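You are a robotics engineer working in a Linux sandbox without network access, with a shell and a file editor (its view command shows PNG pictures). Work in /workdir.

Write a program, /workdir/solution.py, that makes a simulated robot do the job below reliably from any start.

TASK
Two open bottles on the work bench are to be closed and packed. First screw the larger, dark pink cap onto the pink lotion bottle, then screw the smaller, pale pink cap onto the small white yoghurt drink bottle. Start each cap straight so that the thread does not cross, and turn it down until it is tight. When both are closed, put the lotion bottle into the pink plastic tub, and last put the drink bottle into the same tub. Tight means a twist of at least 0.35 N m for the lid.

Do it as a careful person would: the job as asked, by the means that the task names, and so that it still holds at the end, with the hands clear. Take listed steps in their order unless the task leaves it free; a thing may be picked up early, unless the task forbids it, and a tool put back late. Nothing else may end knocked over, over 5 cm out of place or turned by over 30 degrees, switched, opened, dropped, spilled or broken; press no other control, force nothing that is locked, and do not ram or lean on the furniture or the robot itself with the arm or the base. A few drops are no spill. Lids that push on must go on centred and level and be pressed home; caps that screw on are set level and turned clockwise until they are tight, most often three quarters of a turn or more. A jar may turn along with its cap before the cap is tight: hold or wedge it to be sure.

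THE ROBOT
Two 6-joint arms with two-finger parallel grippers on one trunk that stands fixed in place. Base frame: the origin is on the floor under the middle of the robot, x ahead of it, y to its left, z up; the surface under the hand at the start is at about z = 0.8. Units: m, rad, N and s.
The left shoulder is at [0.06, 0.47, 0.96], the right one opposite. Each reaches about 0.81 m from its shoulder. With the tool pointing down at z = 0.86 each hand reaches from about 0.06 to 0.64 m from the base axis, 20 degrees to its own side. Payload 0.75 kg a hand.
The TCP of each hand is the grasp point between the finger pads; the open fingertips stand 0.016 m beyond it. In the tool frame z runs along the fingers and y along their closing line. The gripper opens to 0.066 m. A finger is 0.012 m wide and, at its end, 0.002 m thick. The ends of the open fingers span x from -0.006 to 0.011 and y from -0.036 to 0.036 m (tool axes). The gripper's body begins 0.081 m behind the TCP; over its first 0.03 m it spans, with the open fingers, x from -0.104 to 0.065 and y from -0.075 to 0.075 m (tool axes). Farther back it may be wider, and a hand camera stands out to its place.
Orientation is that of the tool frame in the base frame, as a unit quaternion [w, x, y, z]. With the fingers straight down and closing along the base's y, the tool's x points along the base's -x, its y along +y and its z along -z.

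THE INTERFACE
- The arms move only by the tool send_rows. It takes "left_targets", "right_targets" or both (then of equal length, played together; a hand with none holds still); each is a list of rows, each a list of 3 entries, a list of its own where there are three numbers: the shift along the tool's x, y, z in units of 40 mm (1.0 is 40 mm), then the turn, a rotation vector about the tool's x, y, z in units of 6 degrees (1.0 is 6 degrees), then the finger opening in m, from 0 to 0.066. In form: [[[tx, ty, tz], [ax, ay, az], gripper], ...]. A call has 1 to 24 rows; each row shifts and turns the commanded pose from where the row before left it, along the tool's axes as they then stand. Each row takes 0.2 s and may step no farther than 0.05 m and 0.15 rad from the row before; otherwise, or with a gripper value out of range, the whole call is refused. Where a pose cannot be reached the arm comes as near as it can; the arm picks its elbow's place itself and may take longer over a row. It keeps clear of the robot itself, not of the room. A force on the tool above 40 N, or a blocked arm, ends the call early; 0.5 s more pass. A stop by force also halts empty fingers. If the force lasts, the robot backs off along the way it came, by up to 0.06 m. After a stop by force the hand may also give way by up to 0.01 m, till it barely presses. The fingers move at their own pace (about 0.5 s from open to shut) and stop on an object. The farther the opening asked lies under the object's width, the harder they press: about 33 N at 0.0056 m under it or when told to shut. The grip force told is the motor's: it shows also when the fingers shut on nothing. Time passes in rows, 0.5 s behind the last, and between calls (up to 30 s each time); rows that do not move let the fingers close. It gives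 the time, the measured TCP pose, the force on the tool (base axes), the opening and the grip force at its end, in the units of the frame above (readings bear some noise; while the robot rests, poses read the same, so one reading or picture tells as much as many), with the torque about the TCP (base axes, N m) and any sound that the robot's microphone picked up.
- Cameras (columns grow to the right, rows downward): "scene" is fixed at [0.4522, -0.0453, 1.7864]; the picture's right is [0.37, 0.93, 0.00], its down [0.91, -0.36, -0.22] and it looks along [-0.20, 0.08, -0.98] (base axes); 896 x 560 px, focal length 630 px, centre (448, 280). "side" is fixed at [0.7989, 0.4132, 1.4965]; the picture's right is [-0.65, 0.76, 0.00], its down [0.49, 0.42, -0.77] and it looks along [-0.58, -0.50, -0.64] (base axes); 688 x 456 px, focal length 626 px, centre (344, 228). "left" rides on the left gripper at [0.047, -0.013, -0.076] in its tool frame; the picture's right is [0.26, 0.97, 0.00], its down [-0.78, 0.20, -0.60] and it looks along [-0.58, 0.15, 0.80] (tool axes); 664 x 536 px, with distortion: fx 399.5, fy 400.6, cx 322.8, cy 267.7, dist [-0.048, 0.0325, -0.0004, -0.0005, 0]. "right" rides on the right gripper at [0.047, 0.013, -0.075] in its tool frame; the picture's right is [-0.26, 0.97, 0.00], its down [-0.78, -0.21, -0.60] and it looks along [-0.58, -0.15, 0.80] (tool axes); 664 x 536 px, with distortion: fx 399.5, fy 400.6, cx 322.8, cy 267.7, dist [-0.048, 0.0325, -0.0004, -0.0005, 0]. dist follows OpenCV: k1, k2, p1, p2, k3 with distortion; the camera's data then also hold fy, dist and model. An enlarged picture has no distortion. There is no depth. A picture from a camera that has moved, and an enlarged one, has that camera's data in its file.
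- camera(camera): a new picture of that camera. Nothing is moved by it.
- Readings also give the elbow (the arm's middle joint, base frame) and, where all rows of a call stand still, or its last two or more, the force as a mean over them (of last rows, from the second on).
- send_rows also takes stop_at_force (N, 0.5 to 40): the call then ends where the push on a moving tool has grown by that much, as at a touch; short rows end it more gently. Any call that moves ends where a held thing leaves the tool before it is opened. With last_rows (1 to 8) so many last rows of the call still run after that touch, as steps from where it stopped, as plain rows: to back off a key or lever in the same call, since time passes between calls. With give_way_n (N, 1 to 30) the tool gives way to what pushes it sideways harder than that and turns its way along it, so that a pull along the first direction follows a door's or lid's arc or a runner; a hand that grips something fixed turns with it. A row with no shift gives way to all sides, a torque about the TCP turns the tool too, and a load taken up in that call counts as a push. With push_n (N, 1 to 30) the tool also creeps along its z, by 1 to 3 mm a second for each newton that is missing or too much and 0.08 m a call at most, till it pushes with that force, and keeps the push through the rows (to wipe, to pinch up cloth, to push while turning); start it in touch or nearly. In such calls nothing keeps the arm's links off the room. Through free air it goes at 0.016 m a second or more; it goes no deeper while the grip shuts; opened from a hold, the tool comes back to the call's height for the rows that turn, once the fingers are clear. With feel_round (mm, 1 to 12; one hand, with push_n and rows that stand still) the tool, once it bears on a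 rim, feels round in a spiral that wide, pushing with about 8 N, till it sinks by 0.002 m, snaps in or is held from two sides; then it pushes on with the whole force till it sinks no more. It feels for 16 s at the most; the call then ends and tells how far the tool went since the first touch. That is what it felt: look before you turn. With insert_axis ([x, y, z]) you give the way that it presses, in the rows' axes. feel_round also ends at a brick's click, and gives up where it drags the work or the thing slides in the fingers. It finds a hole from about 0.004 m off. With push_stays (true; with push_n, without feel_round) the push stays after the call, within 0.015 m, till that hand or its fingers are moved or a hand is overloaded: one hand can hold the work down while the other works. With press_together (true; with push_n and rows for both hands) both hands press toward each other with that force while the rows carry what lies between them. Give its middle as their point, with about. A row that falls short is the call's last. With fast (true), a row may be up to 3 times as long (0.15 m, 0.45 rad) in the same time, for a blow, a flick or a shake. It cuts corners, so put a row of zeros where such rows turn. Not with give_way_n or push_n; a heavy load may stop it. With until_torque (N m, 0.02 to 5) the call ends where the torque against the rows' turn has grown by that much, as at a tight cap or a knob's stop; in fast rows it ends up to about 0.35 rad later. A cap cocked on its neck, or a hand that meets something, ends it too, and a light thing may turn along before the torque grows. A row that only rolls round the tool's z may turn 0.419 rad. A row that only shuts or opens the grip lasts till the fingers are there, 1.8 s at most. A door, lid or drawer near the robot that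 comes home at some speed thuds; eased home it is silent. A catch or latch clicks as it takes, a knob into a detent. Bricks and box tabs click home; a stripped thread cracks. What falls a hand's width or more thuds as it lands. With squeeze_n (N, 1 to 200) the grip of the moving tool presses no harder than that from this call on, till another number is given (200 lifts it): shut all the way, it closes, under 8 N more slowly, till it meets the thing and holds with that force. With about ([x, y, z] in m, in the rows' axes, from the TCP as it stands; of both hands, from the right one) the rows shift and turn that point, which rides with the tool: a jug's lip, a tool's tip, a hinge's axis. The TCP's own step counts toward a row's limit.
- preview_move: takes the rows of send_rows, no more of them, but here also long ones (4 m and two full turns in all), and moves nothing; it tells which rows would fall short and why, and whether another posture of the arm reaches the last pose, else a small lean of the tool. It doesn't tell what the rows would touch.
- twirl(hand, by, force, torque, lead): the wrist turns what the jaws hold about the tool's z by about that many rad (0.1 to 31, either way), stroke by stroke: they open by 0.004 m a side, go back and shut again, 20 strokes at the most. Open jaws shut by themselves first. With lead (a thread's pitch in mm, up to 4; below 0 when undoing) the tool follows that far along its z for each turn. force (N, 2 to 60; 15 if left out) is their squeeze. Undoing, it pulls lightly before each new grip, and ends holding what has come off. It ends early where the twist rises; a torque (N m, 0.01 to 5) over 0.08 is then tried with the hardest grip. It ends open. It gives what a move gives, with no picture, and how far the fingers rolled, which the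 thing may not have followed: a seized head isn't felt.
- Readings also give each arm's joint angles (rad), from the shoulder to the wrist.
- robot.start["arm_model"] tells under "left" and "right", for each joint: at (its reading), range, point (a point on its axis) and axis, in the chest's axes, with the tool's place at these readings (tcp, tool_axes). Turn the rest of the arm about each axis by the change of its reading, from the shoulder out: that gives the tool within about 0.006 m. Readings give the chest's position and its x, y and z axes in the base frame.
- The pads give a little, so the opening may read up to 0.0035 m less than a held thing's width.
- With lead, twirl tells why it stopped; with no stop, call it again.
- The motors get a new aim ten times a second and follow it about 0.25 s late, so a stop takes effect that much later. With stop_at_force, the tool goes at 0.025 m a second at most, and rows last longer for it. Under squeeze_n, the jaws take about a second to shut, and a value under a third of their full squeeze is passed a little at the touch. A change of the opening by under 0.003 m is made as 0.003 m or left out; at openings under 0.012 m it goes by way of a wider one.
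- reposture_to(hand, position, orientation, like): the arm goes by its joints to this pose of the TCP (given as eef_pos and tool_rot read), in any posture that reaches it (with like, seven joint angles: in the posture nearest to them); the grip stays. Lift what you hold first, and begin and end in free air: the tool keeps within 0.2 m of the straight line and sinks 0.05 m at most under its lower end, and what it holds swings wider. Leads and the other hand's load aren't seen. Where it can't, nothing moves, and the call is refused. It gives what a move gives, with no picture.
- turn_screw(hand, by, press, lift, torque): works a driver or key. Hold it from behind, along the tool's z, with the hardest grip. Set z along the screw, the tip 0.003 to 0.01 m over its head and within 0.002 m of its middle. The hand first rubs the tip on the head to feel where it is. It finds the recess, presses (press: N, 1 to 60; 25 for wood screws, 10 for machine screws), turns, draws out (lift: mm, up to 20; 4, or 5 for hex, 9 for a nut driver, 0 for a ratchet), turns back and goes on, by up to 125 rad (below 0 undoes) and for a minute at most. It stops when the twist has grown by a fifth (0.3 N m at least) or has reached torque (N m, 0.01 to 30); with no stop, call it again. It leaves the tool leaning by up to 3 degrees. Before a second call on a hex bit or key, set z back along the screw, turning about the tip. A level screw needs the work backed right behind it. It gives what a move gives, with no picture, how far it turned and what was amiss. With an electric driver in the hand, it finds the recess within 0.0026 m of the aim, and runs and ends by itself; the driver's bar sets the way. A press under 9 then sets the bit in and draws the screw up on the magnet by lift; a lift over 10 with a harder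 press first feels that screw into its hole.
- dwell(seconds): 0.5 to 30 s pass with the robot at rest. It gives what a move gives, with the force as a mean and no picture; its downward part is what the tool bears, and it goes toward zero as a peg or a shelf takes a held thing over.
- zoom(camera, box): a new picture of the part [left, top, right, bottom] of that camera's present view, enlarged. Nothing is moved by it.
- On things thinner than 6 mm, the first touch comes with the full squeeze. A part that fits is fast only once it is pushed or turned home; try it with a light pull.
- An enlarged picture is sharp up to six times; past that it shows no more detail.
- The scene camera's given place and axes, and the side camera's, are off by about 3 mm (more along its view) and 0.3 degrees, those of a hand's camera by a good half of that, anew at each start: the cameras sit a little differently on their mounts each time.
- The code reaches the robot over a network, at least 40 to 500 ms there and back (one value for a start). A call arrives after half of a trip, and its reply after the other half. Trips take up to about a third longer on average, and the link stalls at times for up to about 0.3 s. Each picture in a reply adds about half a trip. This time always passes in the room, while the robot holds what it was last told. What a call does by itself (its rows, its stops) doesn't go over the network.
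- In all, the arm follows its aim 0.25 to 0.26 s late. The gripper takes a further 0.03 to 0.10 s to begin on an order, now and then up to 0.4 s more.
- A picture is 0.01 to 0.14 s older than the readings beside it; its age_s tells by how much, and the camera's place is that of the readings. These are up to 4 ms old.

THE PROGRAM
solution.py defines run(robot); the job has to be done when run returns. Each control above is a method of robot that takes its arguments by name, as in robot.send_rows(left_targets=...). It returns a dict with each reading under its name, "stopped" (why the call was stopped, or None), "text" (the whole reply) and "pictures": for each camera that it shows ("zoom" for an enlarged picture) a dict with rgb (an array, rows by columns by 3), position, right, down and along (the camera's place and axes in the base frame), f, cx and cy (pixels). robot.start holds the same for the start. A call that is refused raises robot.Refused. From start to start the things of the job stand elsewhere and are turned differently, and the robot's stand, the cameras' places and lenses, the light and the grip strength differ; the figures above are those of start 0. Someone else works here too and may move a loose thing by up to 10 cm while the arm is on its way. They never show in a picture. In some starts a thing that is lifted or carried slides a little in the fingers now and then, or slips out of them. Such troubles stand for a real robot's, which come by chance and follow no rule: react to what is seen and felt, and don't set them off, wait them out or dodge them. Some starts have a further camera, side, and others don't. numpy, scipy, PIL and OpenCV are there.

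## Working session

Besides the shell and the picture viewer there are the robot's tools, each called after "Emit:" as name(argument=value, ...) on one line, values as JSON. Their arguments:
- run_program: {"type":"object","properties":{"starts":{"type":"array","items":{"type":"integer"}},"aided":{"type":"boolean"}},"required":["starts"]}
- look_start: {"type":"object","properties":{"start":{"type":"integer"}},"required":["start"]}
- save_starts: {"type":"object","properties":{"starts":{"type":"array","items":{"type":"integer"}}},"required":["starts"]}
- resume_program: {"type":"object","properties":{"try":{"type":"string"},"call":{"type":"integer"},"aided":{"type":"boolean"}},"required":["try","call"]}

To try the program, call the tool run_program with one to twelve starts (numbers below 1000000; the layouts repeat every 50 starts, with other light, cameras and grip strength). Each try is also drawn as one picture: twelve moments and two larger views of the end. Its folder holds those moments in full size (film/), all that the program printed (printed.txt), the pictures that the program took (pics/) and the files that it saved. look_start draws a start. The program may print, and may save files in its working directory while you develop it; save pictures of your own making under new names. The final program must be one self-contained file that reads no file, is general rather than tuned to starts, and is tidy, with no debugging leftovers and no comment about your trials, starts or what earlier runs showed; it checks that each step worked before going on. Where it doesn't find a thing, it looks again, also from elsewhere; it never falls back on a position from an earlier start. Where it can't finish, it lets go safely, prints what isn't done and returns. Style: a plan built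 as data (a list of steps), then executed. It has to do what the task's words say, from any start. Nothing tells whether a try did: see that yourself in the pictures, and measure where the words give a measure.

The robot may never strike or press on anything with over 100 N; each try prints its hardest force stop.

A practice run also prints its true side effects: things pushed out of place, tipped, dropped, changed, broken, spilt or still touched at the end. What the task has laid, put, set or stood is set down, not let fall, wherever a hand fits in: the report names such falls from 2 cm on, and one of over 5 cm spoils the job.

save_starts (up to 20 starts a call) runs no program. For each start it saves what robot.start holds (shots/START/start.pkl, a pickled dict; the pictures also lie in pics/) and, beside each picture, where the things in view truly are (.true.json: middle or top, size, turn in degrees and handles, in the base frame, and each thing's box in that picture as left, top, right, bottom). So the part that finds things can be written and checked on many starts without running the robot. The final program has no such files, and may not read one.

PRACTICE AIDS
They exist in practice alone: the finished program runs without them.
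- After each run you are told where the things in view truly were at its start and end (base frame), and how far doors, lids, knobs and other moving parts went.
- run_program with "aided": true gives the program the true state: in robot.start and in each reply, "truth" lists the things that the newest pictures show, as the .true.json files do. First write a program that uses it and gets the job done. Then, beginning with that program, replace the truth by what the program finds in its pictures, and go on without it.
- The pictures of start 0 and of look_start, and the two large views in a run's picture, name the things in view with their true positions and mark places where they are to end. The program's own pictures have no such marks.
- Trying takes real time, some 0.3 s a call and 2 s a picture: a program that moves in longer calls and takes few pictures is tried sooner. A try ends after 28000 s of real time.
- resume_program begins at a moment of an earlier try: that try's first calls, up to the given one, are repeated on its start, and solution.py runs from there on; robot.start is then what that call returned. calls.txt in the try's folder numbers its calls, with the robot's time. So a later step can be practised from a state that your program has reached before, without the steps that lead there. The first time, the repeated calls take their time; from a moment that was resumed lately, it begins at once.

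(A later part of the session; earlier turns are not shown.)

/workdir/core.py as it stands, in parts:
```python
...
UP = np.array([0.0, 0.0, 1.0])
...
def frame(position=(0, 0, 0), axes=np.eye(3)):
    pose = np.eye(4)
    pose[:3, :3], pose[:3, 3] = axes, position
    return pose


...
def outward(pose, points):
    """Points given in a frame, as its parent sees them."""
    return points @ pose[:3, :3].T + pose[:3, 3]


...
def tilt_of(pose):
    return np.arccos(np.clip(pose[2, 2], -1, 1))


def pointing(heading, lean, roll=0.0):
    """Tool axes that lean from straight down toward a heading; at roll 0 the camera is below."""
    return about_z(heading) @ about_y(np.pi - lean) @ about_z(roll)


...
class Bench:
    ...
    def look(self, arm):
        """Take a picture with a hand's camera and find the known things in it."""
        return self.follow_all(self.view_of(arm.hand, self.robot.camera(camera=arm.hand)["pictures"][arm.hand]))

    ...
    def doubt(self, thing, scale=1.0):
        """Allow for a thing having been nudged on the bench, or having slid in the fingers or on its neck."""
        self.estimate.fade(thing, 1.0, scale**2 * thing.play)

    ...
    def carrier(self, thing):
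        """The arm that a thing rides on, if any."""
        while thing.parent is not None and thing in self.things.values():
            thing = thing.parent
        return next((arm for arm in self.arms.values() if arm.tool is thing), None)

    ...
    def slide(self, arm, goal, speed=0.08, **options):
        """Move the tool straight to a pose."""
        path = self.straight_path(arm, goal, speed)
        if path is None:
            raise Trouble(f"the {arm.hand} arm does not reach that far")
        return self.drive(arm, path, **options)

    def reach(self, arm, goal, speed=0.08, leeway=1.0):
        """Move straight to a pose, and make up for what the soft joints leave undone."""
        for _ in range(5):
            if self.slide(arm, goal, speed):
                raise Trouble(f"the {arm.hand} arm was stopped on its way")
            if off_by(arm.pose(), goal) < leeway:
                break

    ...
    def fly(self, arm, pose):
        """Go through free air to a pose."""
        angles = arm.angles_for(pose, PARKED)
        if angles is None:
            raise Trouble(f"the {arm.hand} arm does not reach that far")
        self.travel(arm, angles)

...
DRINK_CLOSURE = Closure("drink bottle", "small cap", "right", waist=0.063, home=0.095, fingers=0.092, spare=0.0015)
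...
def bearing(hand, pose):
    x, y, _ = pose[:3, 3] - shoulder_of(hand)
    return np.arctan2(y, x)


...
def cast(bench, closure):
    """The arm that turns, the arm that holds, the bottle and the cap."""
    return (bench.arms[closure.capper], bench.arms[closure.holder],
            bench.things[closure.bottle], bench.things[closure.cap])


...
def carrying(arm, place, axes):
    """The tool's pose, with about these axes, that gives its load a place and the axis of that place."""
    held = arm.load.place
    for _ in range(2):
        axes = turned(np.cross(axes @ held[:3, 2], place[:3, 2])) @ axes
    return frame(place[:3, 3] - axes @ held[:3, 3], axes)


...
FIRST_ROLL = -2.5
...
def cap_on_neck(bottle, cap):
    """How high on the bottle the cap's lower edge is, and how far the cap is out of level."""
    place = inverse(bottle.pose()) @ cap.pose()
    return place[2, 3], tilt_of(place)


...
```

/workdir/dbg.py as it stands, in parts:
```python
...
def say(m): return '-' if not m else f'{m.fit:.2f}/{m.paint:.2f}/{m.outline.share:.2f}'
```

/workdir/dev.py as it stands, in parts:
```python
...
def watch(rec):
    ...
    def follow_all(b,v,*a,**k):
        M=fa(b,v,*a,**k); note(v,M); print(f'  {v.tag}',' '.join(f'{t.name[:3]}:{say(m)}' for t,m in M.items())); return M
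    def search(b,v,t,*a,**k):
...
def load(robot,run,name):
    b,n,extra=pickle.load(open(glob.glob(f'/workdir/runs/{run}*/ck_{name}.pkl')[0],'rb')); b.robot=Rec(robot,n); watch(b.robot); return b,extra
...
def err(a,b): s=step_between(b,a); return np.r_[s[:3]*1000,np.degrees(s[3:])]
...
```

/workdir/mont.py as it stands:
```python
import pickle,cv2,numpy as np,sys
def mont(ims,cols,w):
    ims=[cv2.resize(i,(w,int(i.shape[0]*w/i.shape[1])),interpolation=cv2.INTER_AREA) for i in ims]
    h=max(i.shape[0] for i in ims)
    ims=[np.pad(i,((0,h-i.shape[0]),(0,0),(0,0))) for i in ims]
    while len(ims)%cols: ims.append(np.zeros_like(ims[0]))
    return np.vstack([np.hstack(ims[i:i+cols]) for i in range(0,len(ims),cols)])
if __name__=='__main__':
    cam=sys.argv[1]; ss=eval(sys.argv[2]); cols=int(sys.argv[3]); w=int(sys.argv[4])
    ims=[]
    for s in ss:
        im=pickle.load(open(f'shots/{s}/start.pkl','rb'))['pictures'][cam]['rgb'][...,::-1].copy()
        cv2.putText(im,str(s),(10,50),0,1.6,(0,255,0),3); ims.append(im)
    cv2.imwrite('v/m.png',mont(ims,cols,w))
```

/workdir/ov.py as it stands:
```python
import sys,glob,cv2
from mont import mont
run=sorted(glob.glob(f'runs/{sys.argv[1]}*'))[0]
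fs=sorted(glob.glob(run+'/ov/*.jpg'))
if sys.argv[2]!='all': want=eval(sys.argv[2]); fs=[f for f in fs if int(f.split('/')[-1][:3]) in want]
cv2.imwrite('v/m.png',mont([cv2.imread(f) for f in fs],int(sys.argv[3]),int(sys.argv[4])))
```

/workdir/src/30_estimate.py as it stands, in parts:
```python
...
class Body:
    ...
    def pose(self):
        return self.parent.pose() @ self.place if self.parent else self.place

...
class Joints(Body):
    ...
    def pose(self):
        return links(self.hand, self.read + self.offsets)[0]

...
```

```bash
cd /workdir && python ov.py 019 "[16,25,29,44,48,52,54,57,65]" 3 560; wc -l src/*
```

```text
  159 src/10_geometry.py
  249 src/20_shapes.py
  104 src/30_estimate.py
  243 src/40_vision.py
  114 src/50_arm.py
  101 src/60_world.py
  211 src/70_motion.py
  254 src/80_plan.py
  273 src/90_steps.py
 1708 total
```

View /workdir/v/m.png

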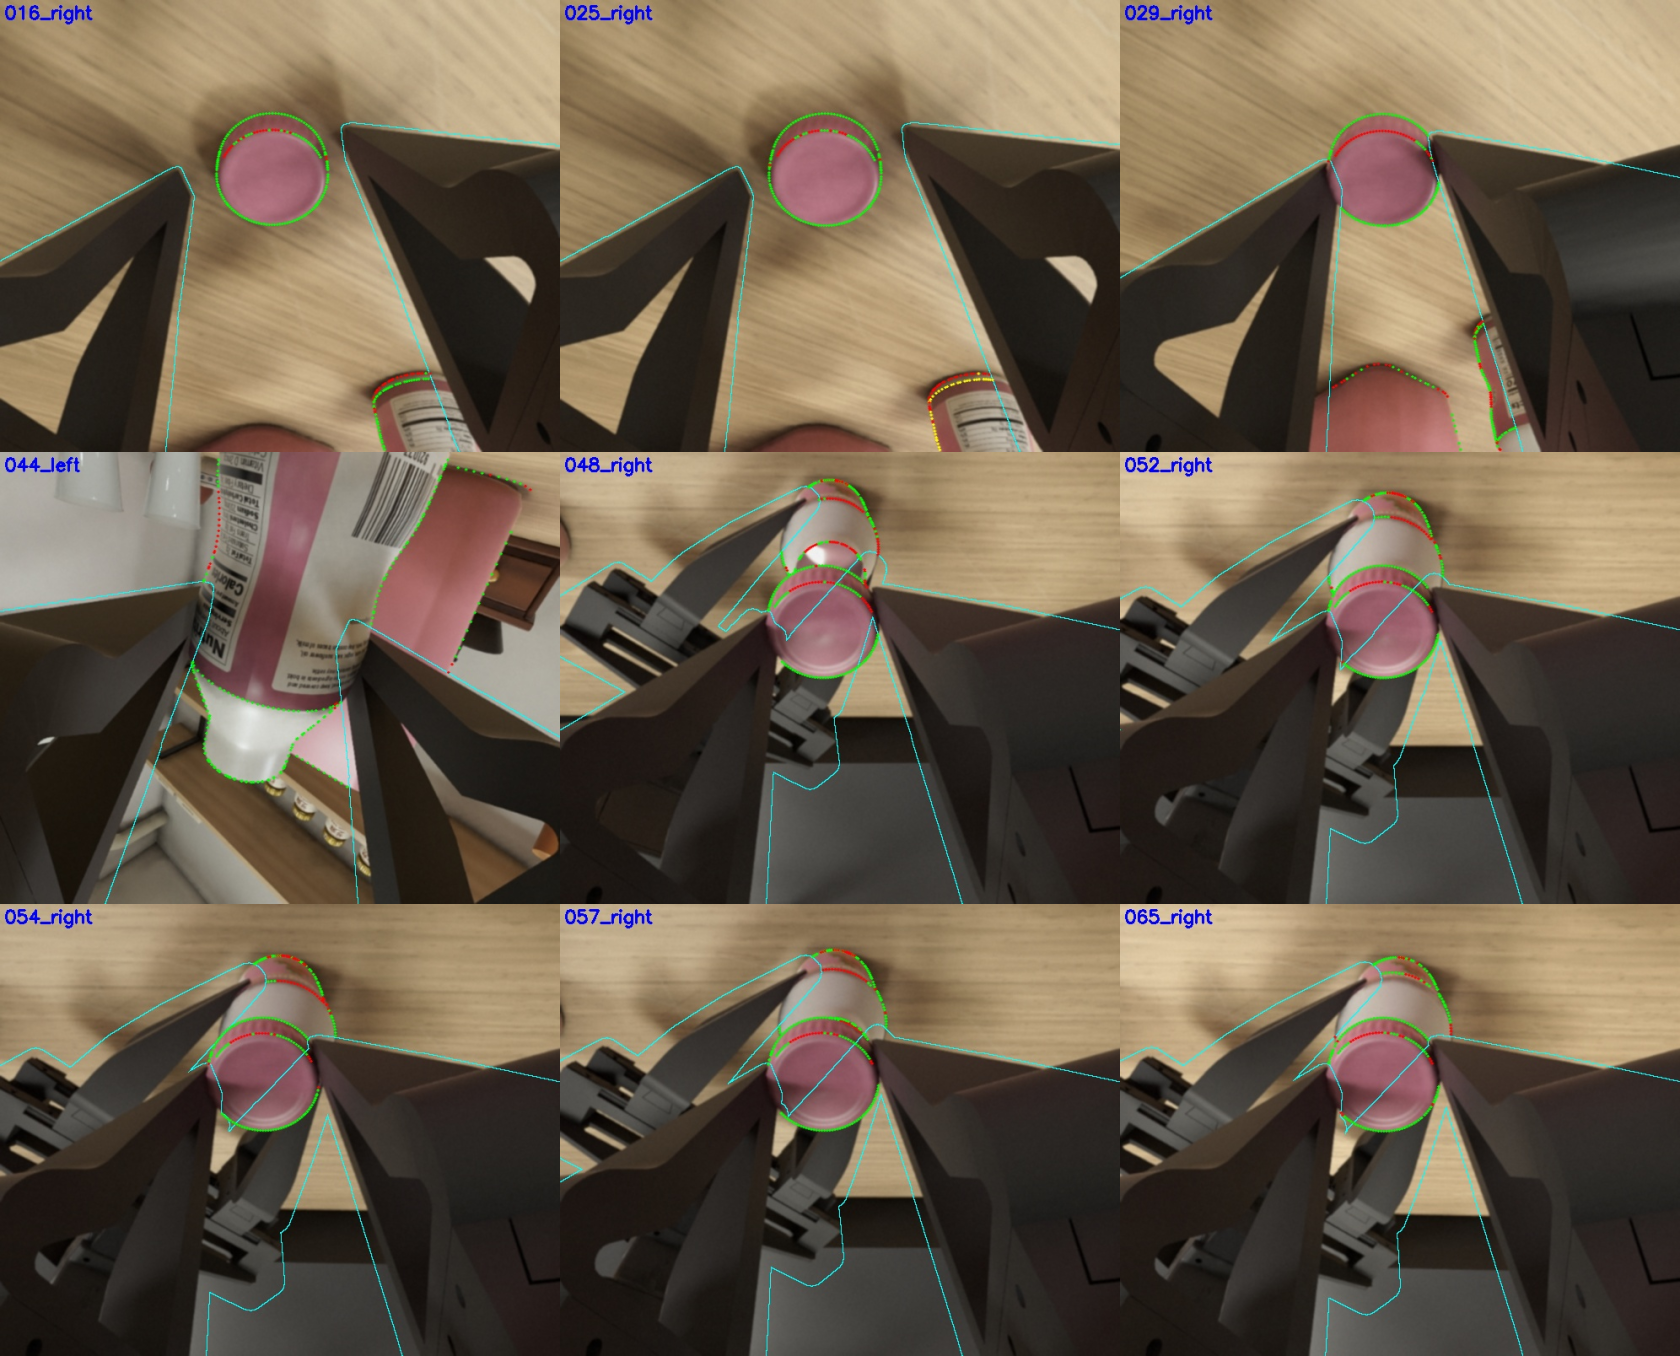

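```bash
cd /workdir && ls runs/019_start0/pics | head -30 | tr '\n' ' '; python - <<'E'
import cv2,glob,numpy as np
from mont import mont
fs=sorted(glob.glob('runs/019_start0/pics/*right.png'))
print(fs[7:10])
ims=[]
for f,o in zip(fs[8:10],('048','052')):
    a=cv2.imread(f)[0:280,180:460]; b=cv2.imread(f'runs/019_start0/ov/{o}_right.jpg')[0:280,180:460]
    ims+=[cv2.resize(x,None,fx=2,fy=2,interpolation=cv2.INTER_CUBIC) for x in (a,b)]
cv2.imwrite('v/m.png',mont(ims,2,560))
E
```

```text
000_left.json 000_left.png 000_right.json 000_right.png 000_scene.json 000_scene.png 000_side.json 000_side.png 004_zoom.json 004_zoom.png 008_right.json 008_right.png 011_right.json 011_right.png 013_right.json 013_right.png 020_right.json 020_right.png 023_right.json 023_right.png 030_right.json 030_right.png 035_right.json 035_right.png 040_left.json 040_left.png 044_left.json 044_left.png 046_left.json 046_left.png ['runs/019_start0/pics/035_right.png', 'runs/019_start0/pics/058_right.png', 'runs/019_start0/pics/063_right.png']
```

View /workdir/v/m.png

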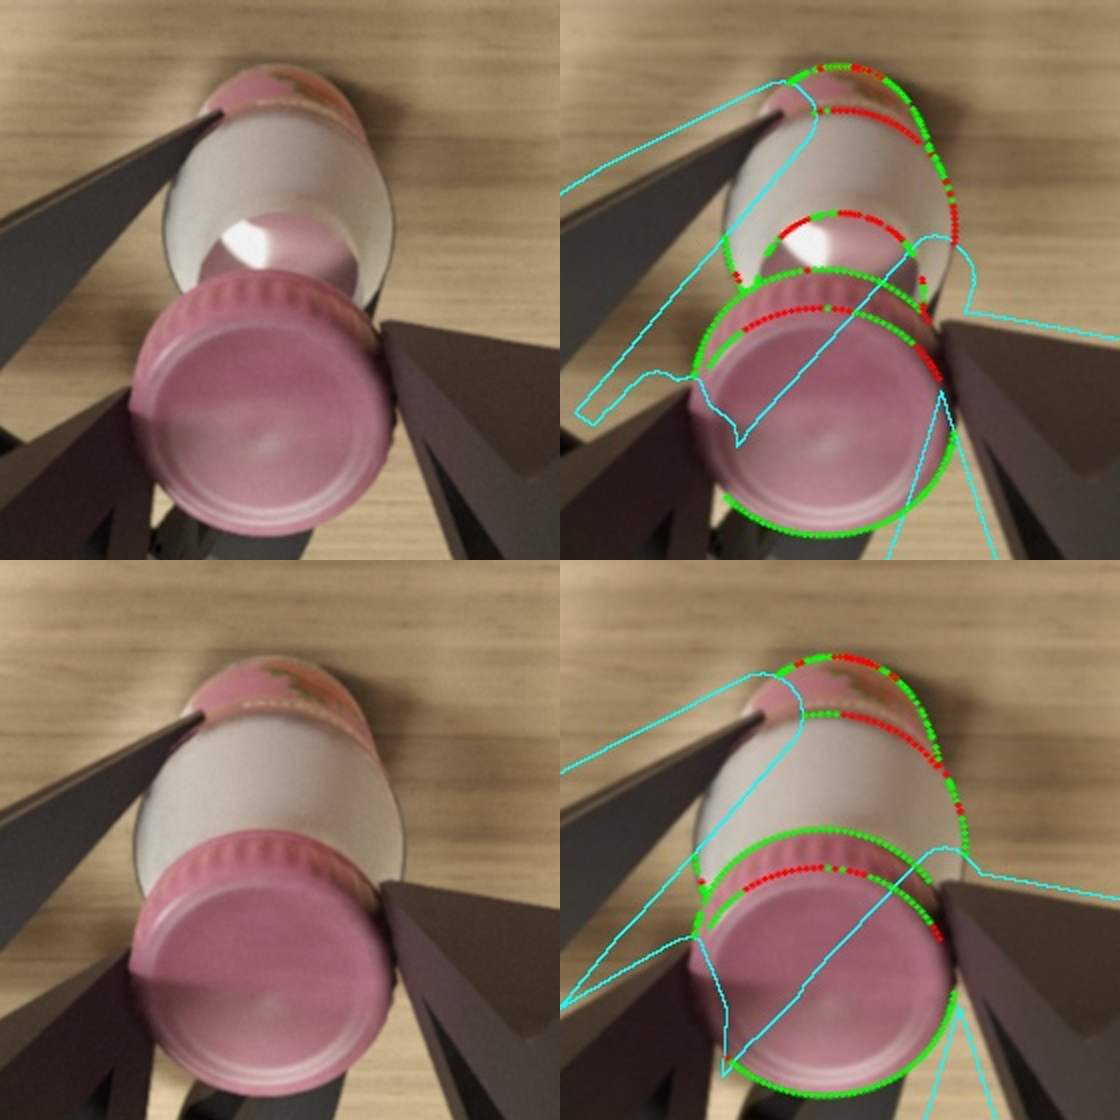

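```bash
cd /workdir && python - <<'E'
p='dev.py'; s=open(p).read()
s=s.replace("""' '.join(f'{t.name[:3]}:{say(m)}' for t,m in M.items())); return M""","""' '.join(f'{t.name[:3]}:{say(m)}' for t,m in M.items()),rel(b)); return M""")
s+='''
def rel(b):
    "estimated and true place of a cap over its bottle"
    out=''
    for c in core.CLOSURES:
        bot,cap=b.things[c.bottle],b.things[c.cap]
        if bot.place is None or cap.place is None or b.carrier(bot) is None: continue
        e=(cap.pose()[:3,3]-outward(bot.pose(),UP*bot.shape.height))*1e3
        if np.abs(e).max()>70: continue
        T=[t for t in b.robot.truth or [] if 'centre' in t and 'size' in t]
        tb=[t for t in T if t['name'].startswith('lot' if c.bottle[0]=='l' else 'yog')]; tc=[t for t in T if t['name']=='lid' and (max(t['size'])>0.036)==(c.bottle[0]=='l')]
        out+=f' est {e.round(1)} t{np.degrees(core.cap_on_neck(bot,cap)[1]):.1f} bt{np.degrees(tilt_of(bot.pose())):.1f}'
        if tb and tc: out+=f" true {(np.array([*tc[0]['centre'][:2],tc[0]['foot_top_z'][0]])-[*tb[0]['centre'][:2],tb[0]['foot_top_z'][0]+bot.shape.height])*1e3} ct{tc[0]['tilt']} bt{tb[0]['tilt']} bz{tb[0]['foot_top_z'][0]*1e3:.0f}"
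    return out
'''
open(p,'w').write(s)
E
cat > solution.py <<'E'
import sys; sys.path.insert(0,'/workdir')
from dev import *
def run(robot):
    b,_=load(robot,'019','hold_bottled'); sys.stdout=open('log.txt','w',buffering=1)
    c=DRINK_CLOSURE
    arm, holder, bottle, cap = cast(b, c); rim=bottle.shape.height
    def at(height): return lambda: carrying(arm, bottle.pose() @ frame(UP * height), pointing(bearing(arm.hand, bottle.pose()), 0, FIRST_ROLL))
    def both(): b.look(arm); b.look(holder)
    b.fly(arm, at(rim + 0.035)()); b.doubt(cap,2); both()
    for h in (0.018,0.006,0.006,0.002,-0.003,-0.01):
        b.reach(arm,at(rim+h)()) if h>0 else b.slide(arm,at(rim+h)(),speed=0.02)
        print('h',h,err(arm.pose(),at(rim+h)()),arm.force); both()
E
```

```text
(no output)
```

Emit:
resume_program(try="019_start0", call=44, aided=true)

```text
start 0: the program ran to its end; ended at 89 s after 33 calls; force stops 0; side effects: drink is still touched; drink/cap is still touched; picture: runs/020_start0/film.png
truly, at the start (base frame, m): lotion bottle middle [0.367, 0.138, 0.858], turned 14.0 degrees; yoghurt drink middle [0.375, -0.056, 0.851], turned 66.0 degrees; pink strainer tub top [0.534, -0.083, 0.804], turned 171.0 degrees; lid middle [0.3, 0.18, 0.81], turned -90.0 degrees; lid middle [0.3, -0.2, 0.805], turned -90.0 degrees; pink strainer tub middle [0.534, -0.083, 0.876], turned 171.0 degrees; stiff noodle dough bar middle [0.5, 0.31, 0.821], turned -86.0 degrees
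truly, at the end (base frame, m): lotion bottle middle [0.367, 0.138, 0.858], turned 14.0 degrees; yoghurt drink middle [0.376, -0.057, 0.851], turned 66.0 degrees; pink strainer tub top [0.534, -0.083, 0.804], turned 171.0 degrees; lid middle [0.378, -0.056, 0.908], turned 62.0 degrees; pink strainer tub middle [0.534, -0.083, 0.876], turned 171.0 degrees; lid middle [0.3, 0.18, 0.81], turned -90.0 degrees; cup sealer power switch middle [0.627, -0.205, 0.817], turned to -10.0 degrees (shut -10.0, open 10.0); stiff noodle dough bar middle [0.5, 0.31, 0.821], turned -86.0 degrees; cake press lever middle [0.726, 0.12, 0.977], turned to -0.0 degrees (shut 0.0, open 44.0); stiff noodle dough bar middle [0.555, 0.31, 0.821], turned -91.0 degrees; pastry board middle [0.57, 0.305, 0.806], turned -90.0 degrees; chilled bean paste portion middle [0.63, 0.28, 0.828], turned -90.0 degrees; sesame mill drawer middle [0.794, -0.05, 0.835], slid to 0.0 (shut 0.0, open 0.074); mung bean cake press middle [0.755, 0.12, 0.85], turned -90.0 degrees
truly, parts that move: cup sealer power switch turns from -10 (shut) to 10 (open) degrees: -10 at the start, -10 to -10 on the way, -10 at the end; clip drawer slides from 0 (shut) to 328 (open) mm: 0 at the start, 0 to 0 on the way, 0 at the end; cup sealer lever turns from 0 (shut) to 44 (open) degrees: -0 at the start, -0 to -0 on the way, -0 at the end; cake press lever turns from 0 (shut) to 44 (open) degrees: -0 at the start, -0 to -0 on the way, -0 at the end; sesame mill drawer slides from 0 (shut) to 74 (open) mm: 0 at the start, 0 to 0 on the way, 0 at the end; sesame mill crank turns from 0 (shut) to 360 (open) degrees: -0 at the start, -0 to -0 on the way, -0 at the end
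```

```bash
cd /workdir && cat $(ls -d runs/* | tail -1)/log.txt; python ov.py 020 all 4 420
```

```text
  048_right sma:0.87/0.97/0.77 dri:0.64/0.96/0.56  est [-1.4  3.6 34.8] t1.2 bt0.3 true [-1.  4. 35.] ct1 bt0 bz800
  049_left dri:0.91/0.98/0.52 sma:0.76/0.82/0.41 tub:0.78/0.93/0.31  est [-0.9  3.7 35.6] t0.6 bt0.3 true [-1.  4. 35.] ct1 bt0 bz800
h 0.018 [ 1.01  2.26  4.9   0.68 -0.28  0.1 ] [-13.1 -16.   -2.5]
  055_right sma:0.86/0.96/0.76 dri:0.52/0.96/0.49  est [ 2.2  3.  23.1] t0.9 bt0.3 true [ 3.  3. 22.] ct1 bt0 bz800
  056_left dri:0.91/0.99/0.52 tub:0.76/0.87/0.32 sma:0.65/0.90/0.30  est [ 2.3  3.1 23. ] t1.4 bt0.4 true [ 3.  3. 23.] ct1 bt0 bz800
h 0.006 [-0.51 -0.55 -0.14 -0.1   0.29  0.13] [-3.8 -5.1 -7.4]
  060_right sma:0.83/0.95/0.76 dri:0.57/0.94/0.39  est [0.8 0.1 6.4] t0.3 bt0.4 true [1. 0. 6.] ct1 bt0 bz800
  061_left dri:0.90/0.98/0.49 tub:0.76/0.88/0.32 sma:0.65/0.88/0.17  est [0.7 0.2 6. ] t0.2 bt0.4 true [1. 0. 6.] ct1 bt0 bz800
h 0.006 [ 0.07  0.16  1.18 -0.05  0.06 -0.1 ] [-17.6 -21.3  -5. ]
  066_right sma:0.86/0.96/0.76 dri:0.53/0.93/0.40  est [1.4 0.7 7.3] t0.1 bt0.5 true [2. 1. 7.] ct0 bt0 bz800
  067_left dri:0.91/0.98/0.50 tub:0.76/0.84/0.31 sma:0.68/0.84/0.19  est [1.4 0.9 7. ] t0.1 bt0.5 true [2. 1. 7.] ct0 bt0 bz800
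h 0.002 [-0.05 -0.68 -0.55 -0.16 -0.1   0.23] [13.1 16.9  1.8]
  070_right sma:0.86/0.96/0.76 dri:0.49/0.96/0.38  est [1.3 0.  1.4] t0.1 bt0.5 true [2. 0. 1.] ct0 bt0 bz800
  071_left tub:0.78/0.89/0.31 dri:0.90/0.98/0.43 sma:0.62/0.80/0.16  est [1.  0.1 1.2] t0.2 bt0.5 true [2. 0. 1.] ct0 bt0 bz800
h -0.003 [ 0.48 -0.67  3.18  0.23 -0.29 -0.06] [12.9 15.8 17.2]
  073_right sma:0.86/0.96/0.76 dri:0.53/0.97/0.40  est [2.  0.2 0.3] t0.5 bt0.6 true [2. 1. 0.] ct0 bt0 bz800
  074_left dri:0.89/0.98/0.41 tub:0.84/0.91/0.31 sma:0.64/0.86/0.15  est [ 2.   0.5 -0.2] t0.7 bt0.6 true [2. 1. 0.] ct0 bt0 bz800
h -0.01 [ 0.66 -0.72  9.84  0.59 -0.39 -0.13] [10.7 12.5 22. ]
  076_right sma:0.84/0.96/0.76 dri:0.53/0.98/0.39  est [ 2.1  0.3 -0. ] t0.8 bt0.6 true [2. 1. 0.] ct0 bt0 bz800
  077_left dri:0.89/0.98/0.40 tub:0.73/0.88/0.31 sma:0.60/0.87/0.16  est [ 2.1  0.7 -0.3] t0.9 bt0.6 true [2. 1. 0.] ct0 bt0 bz800
```

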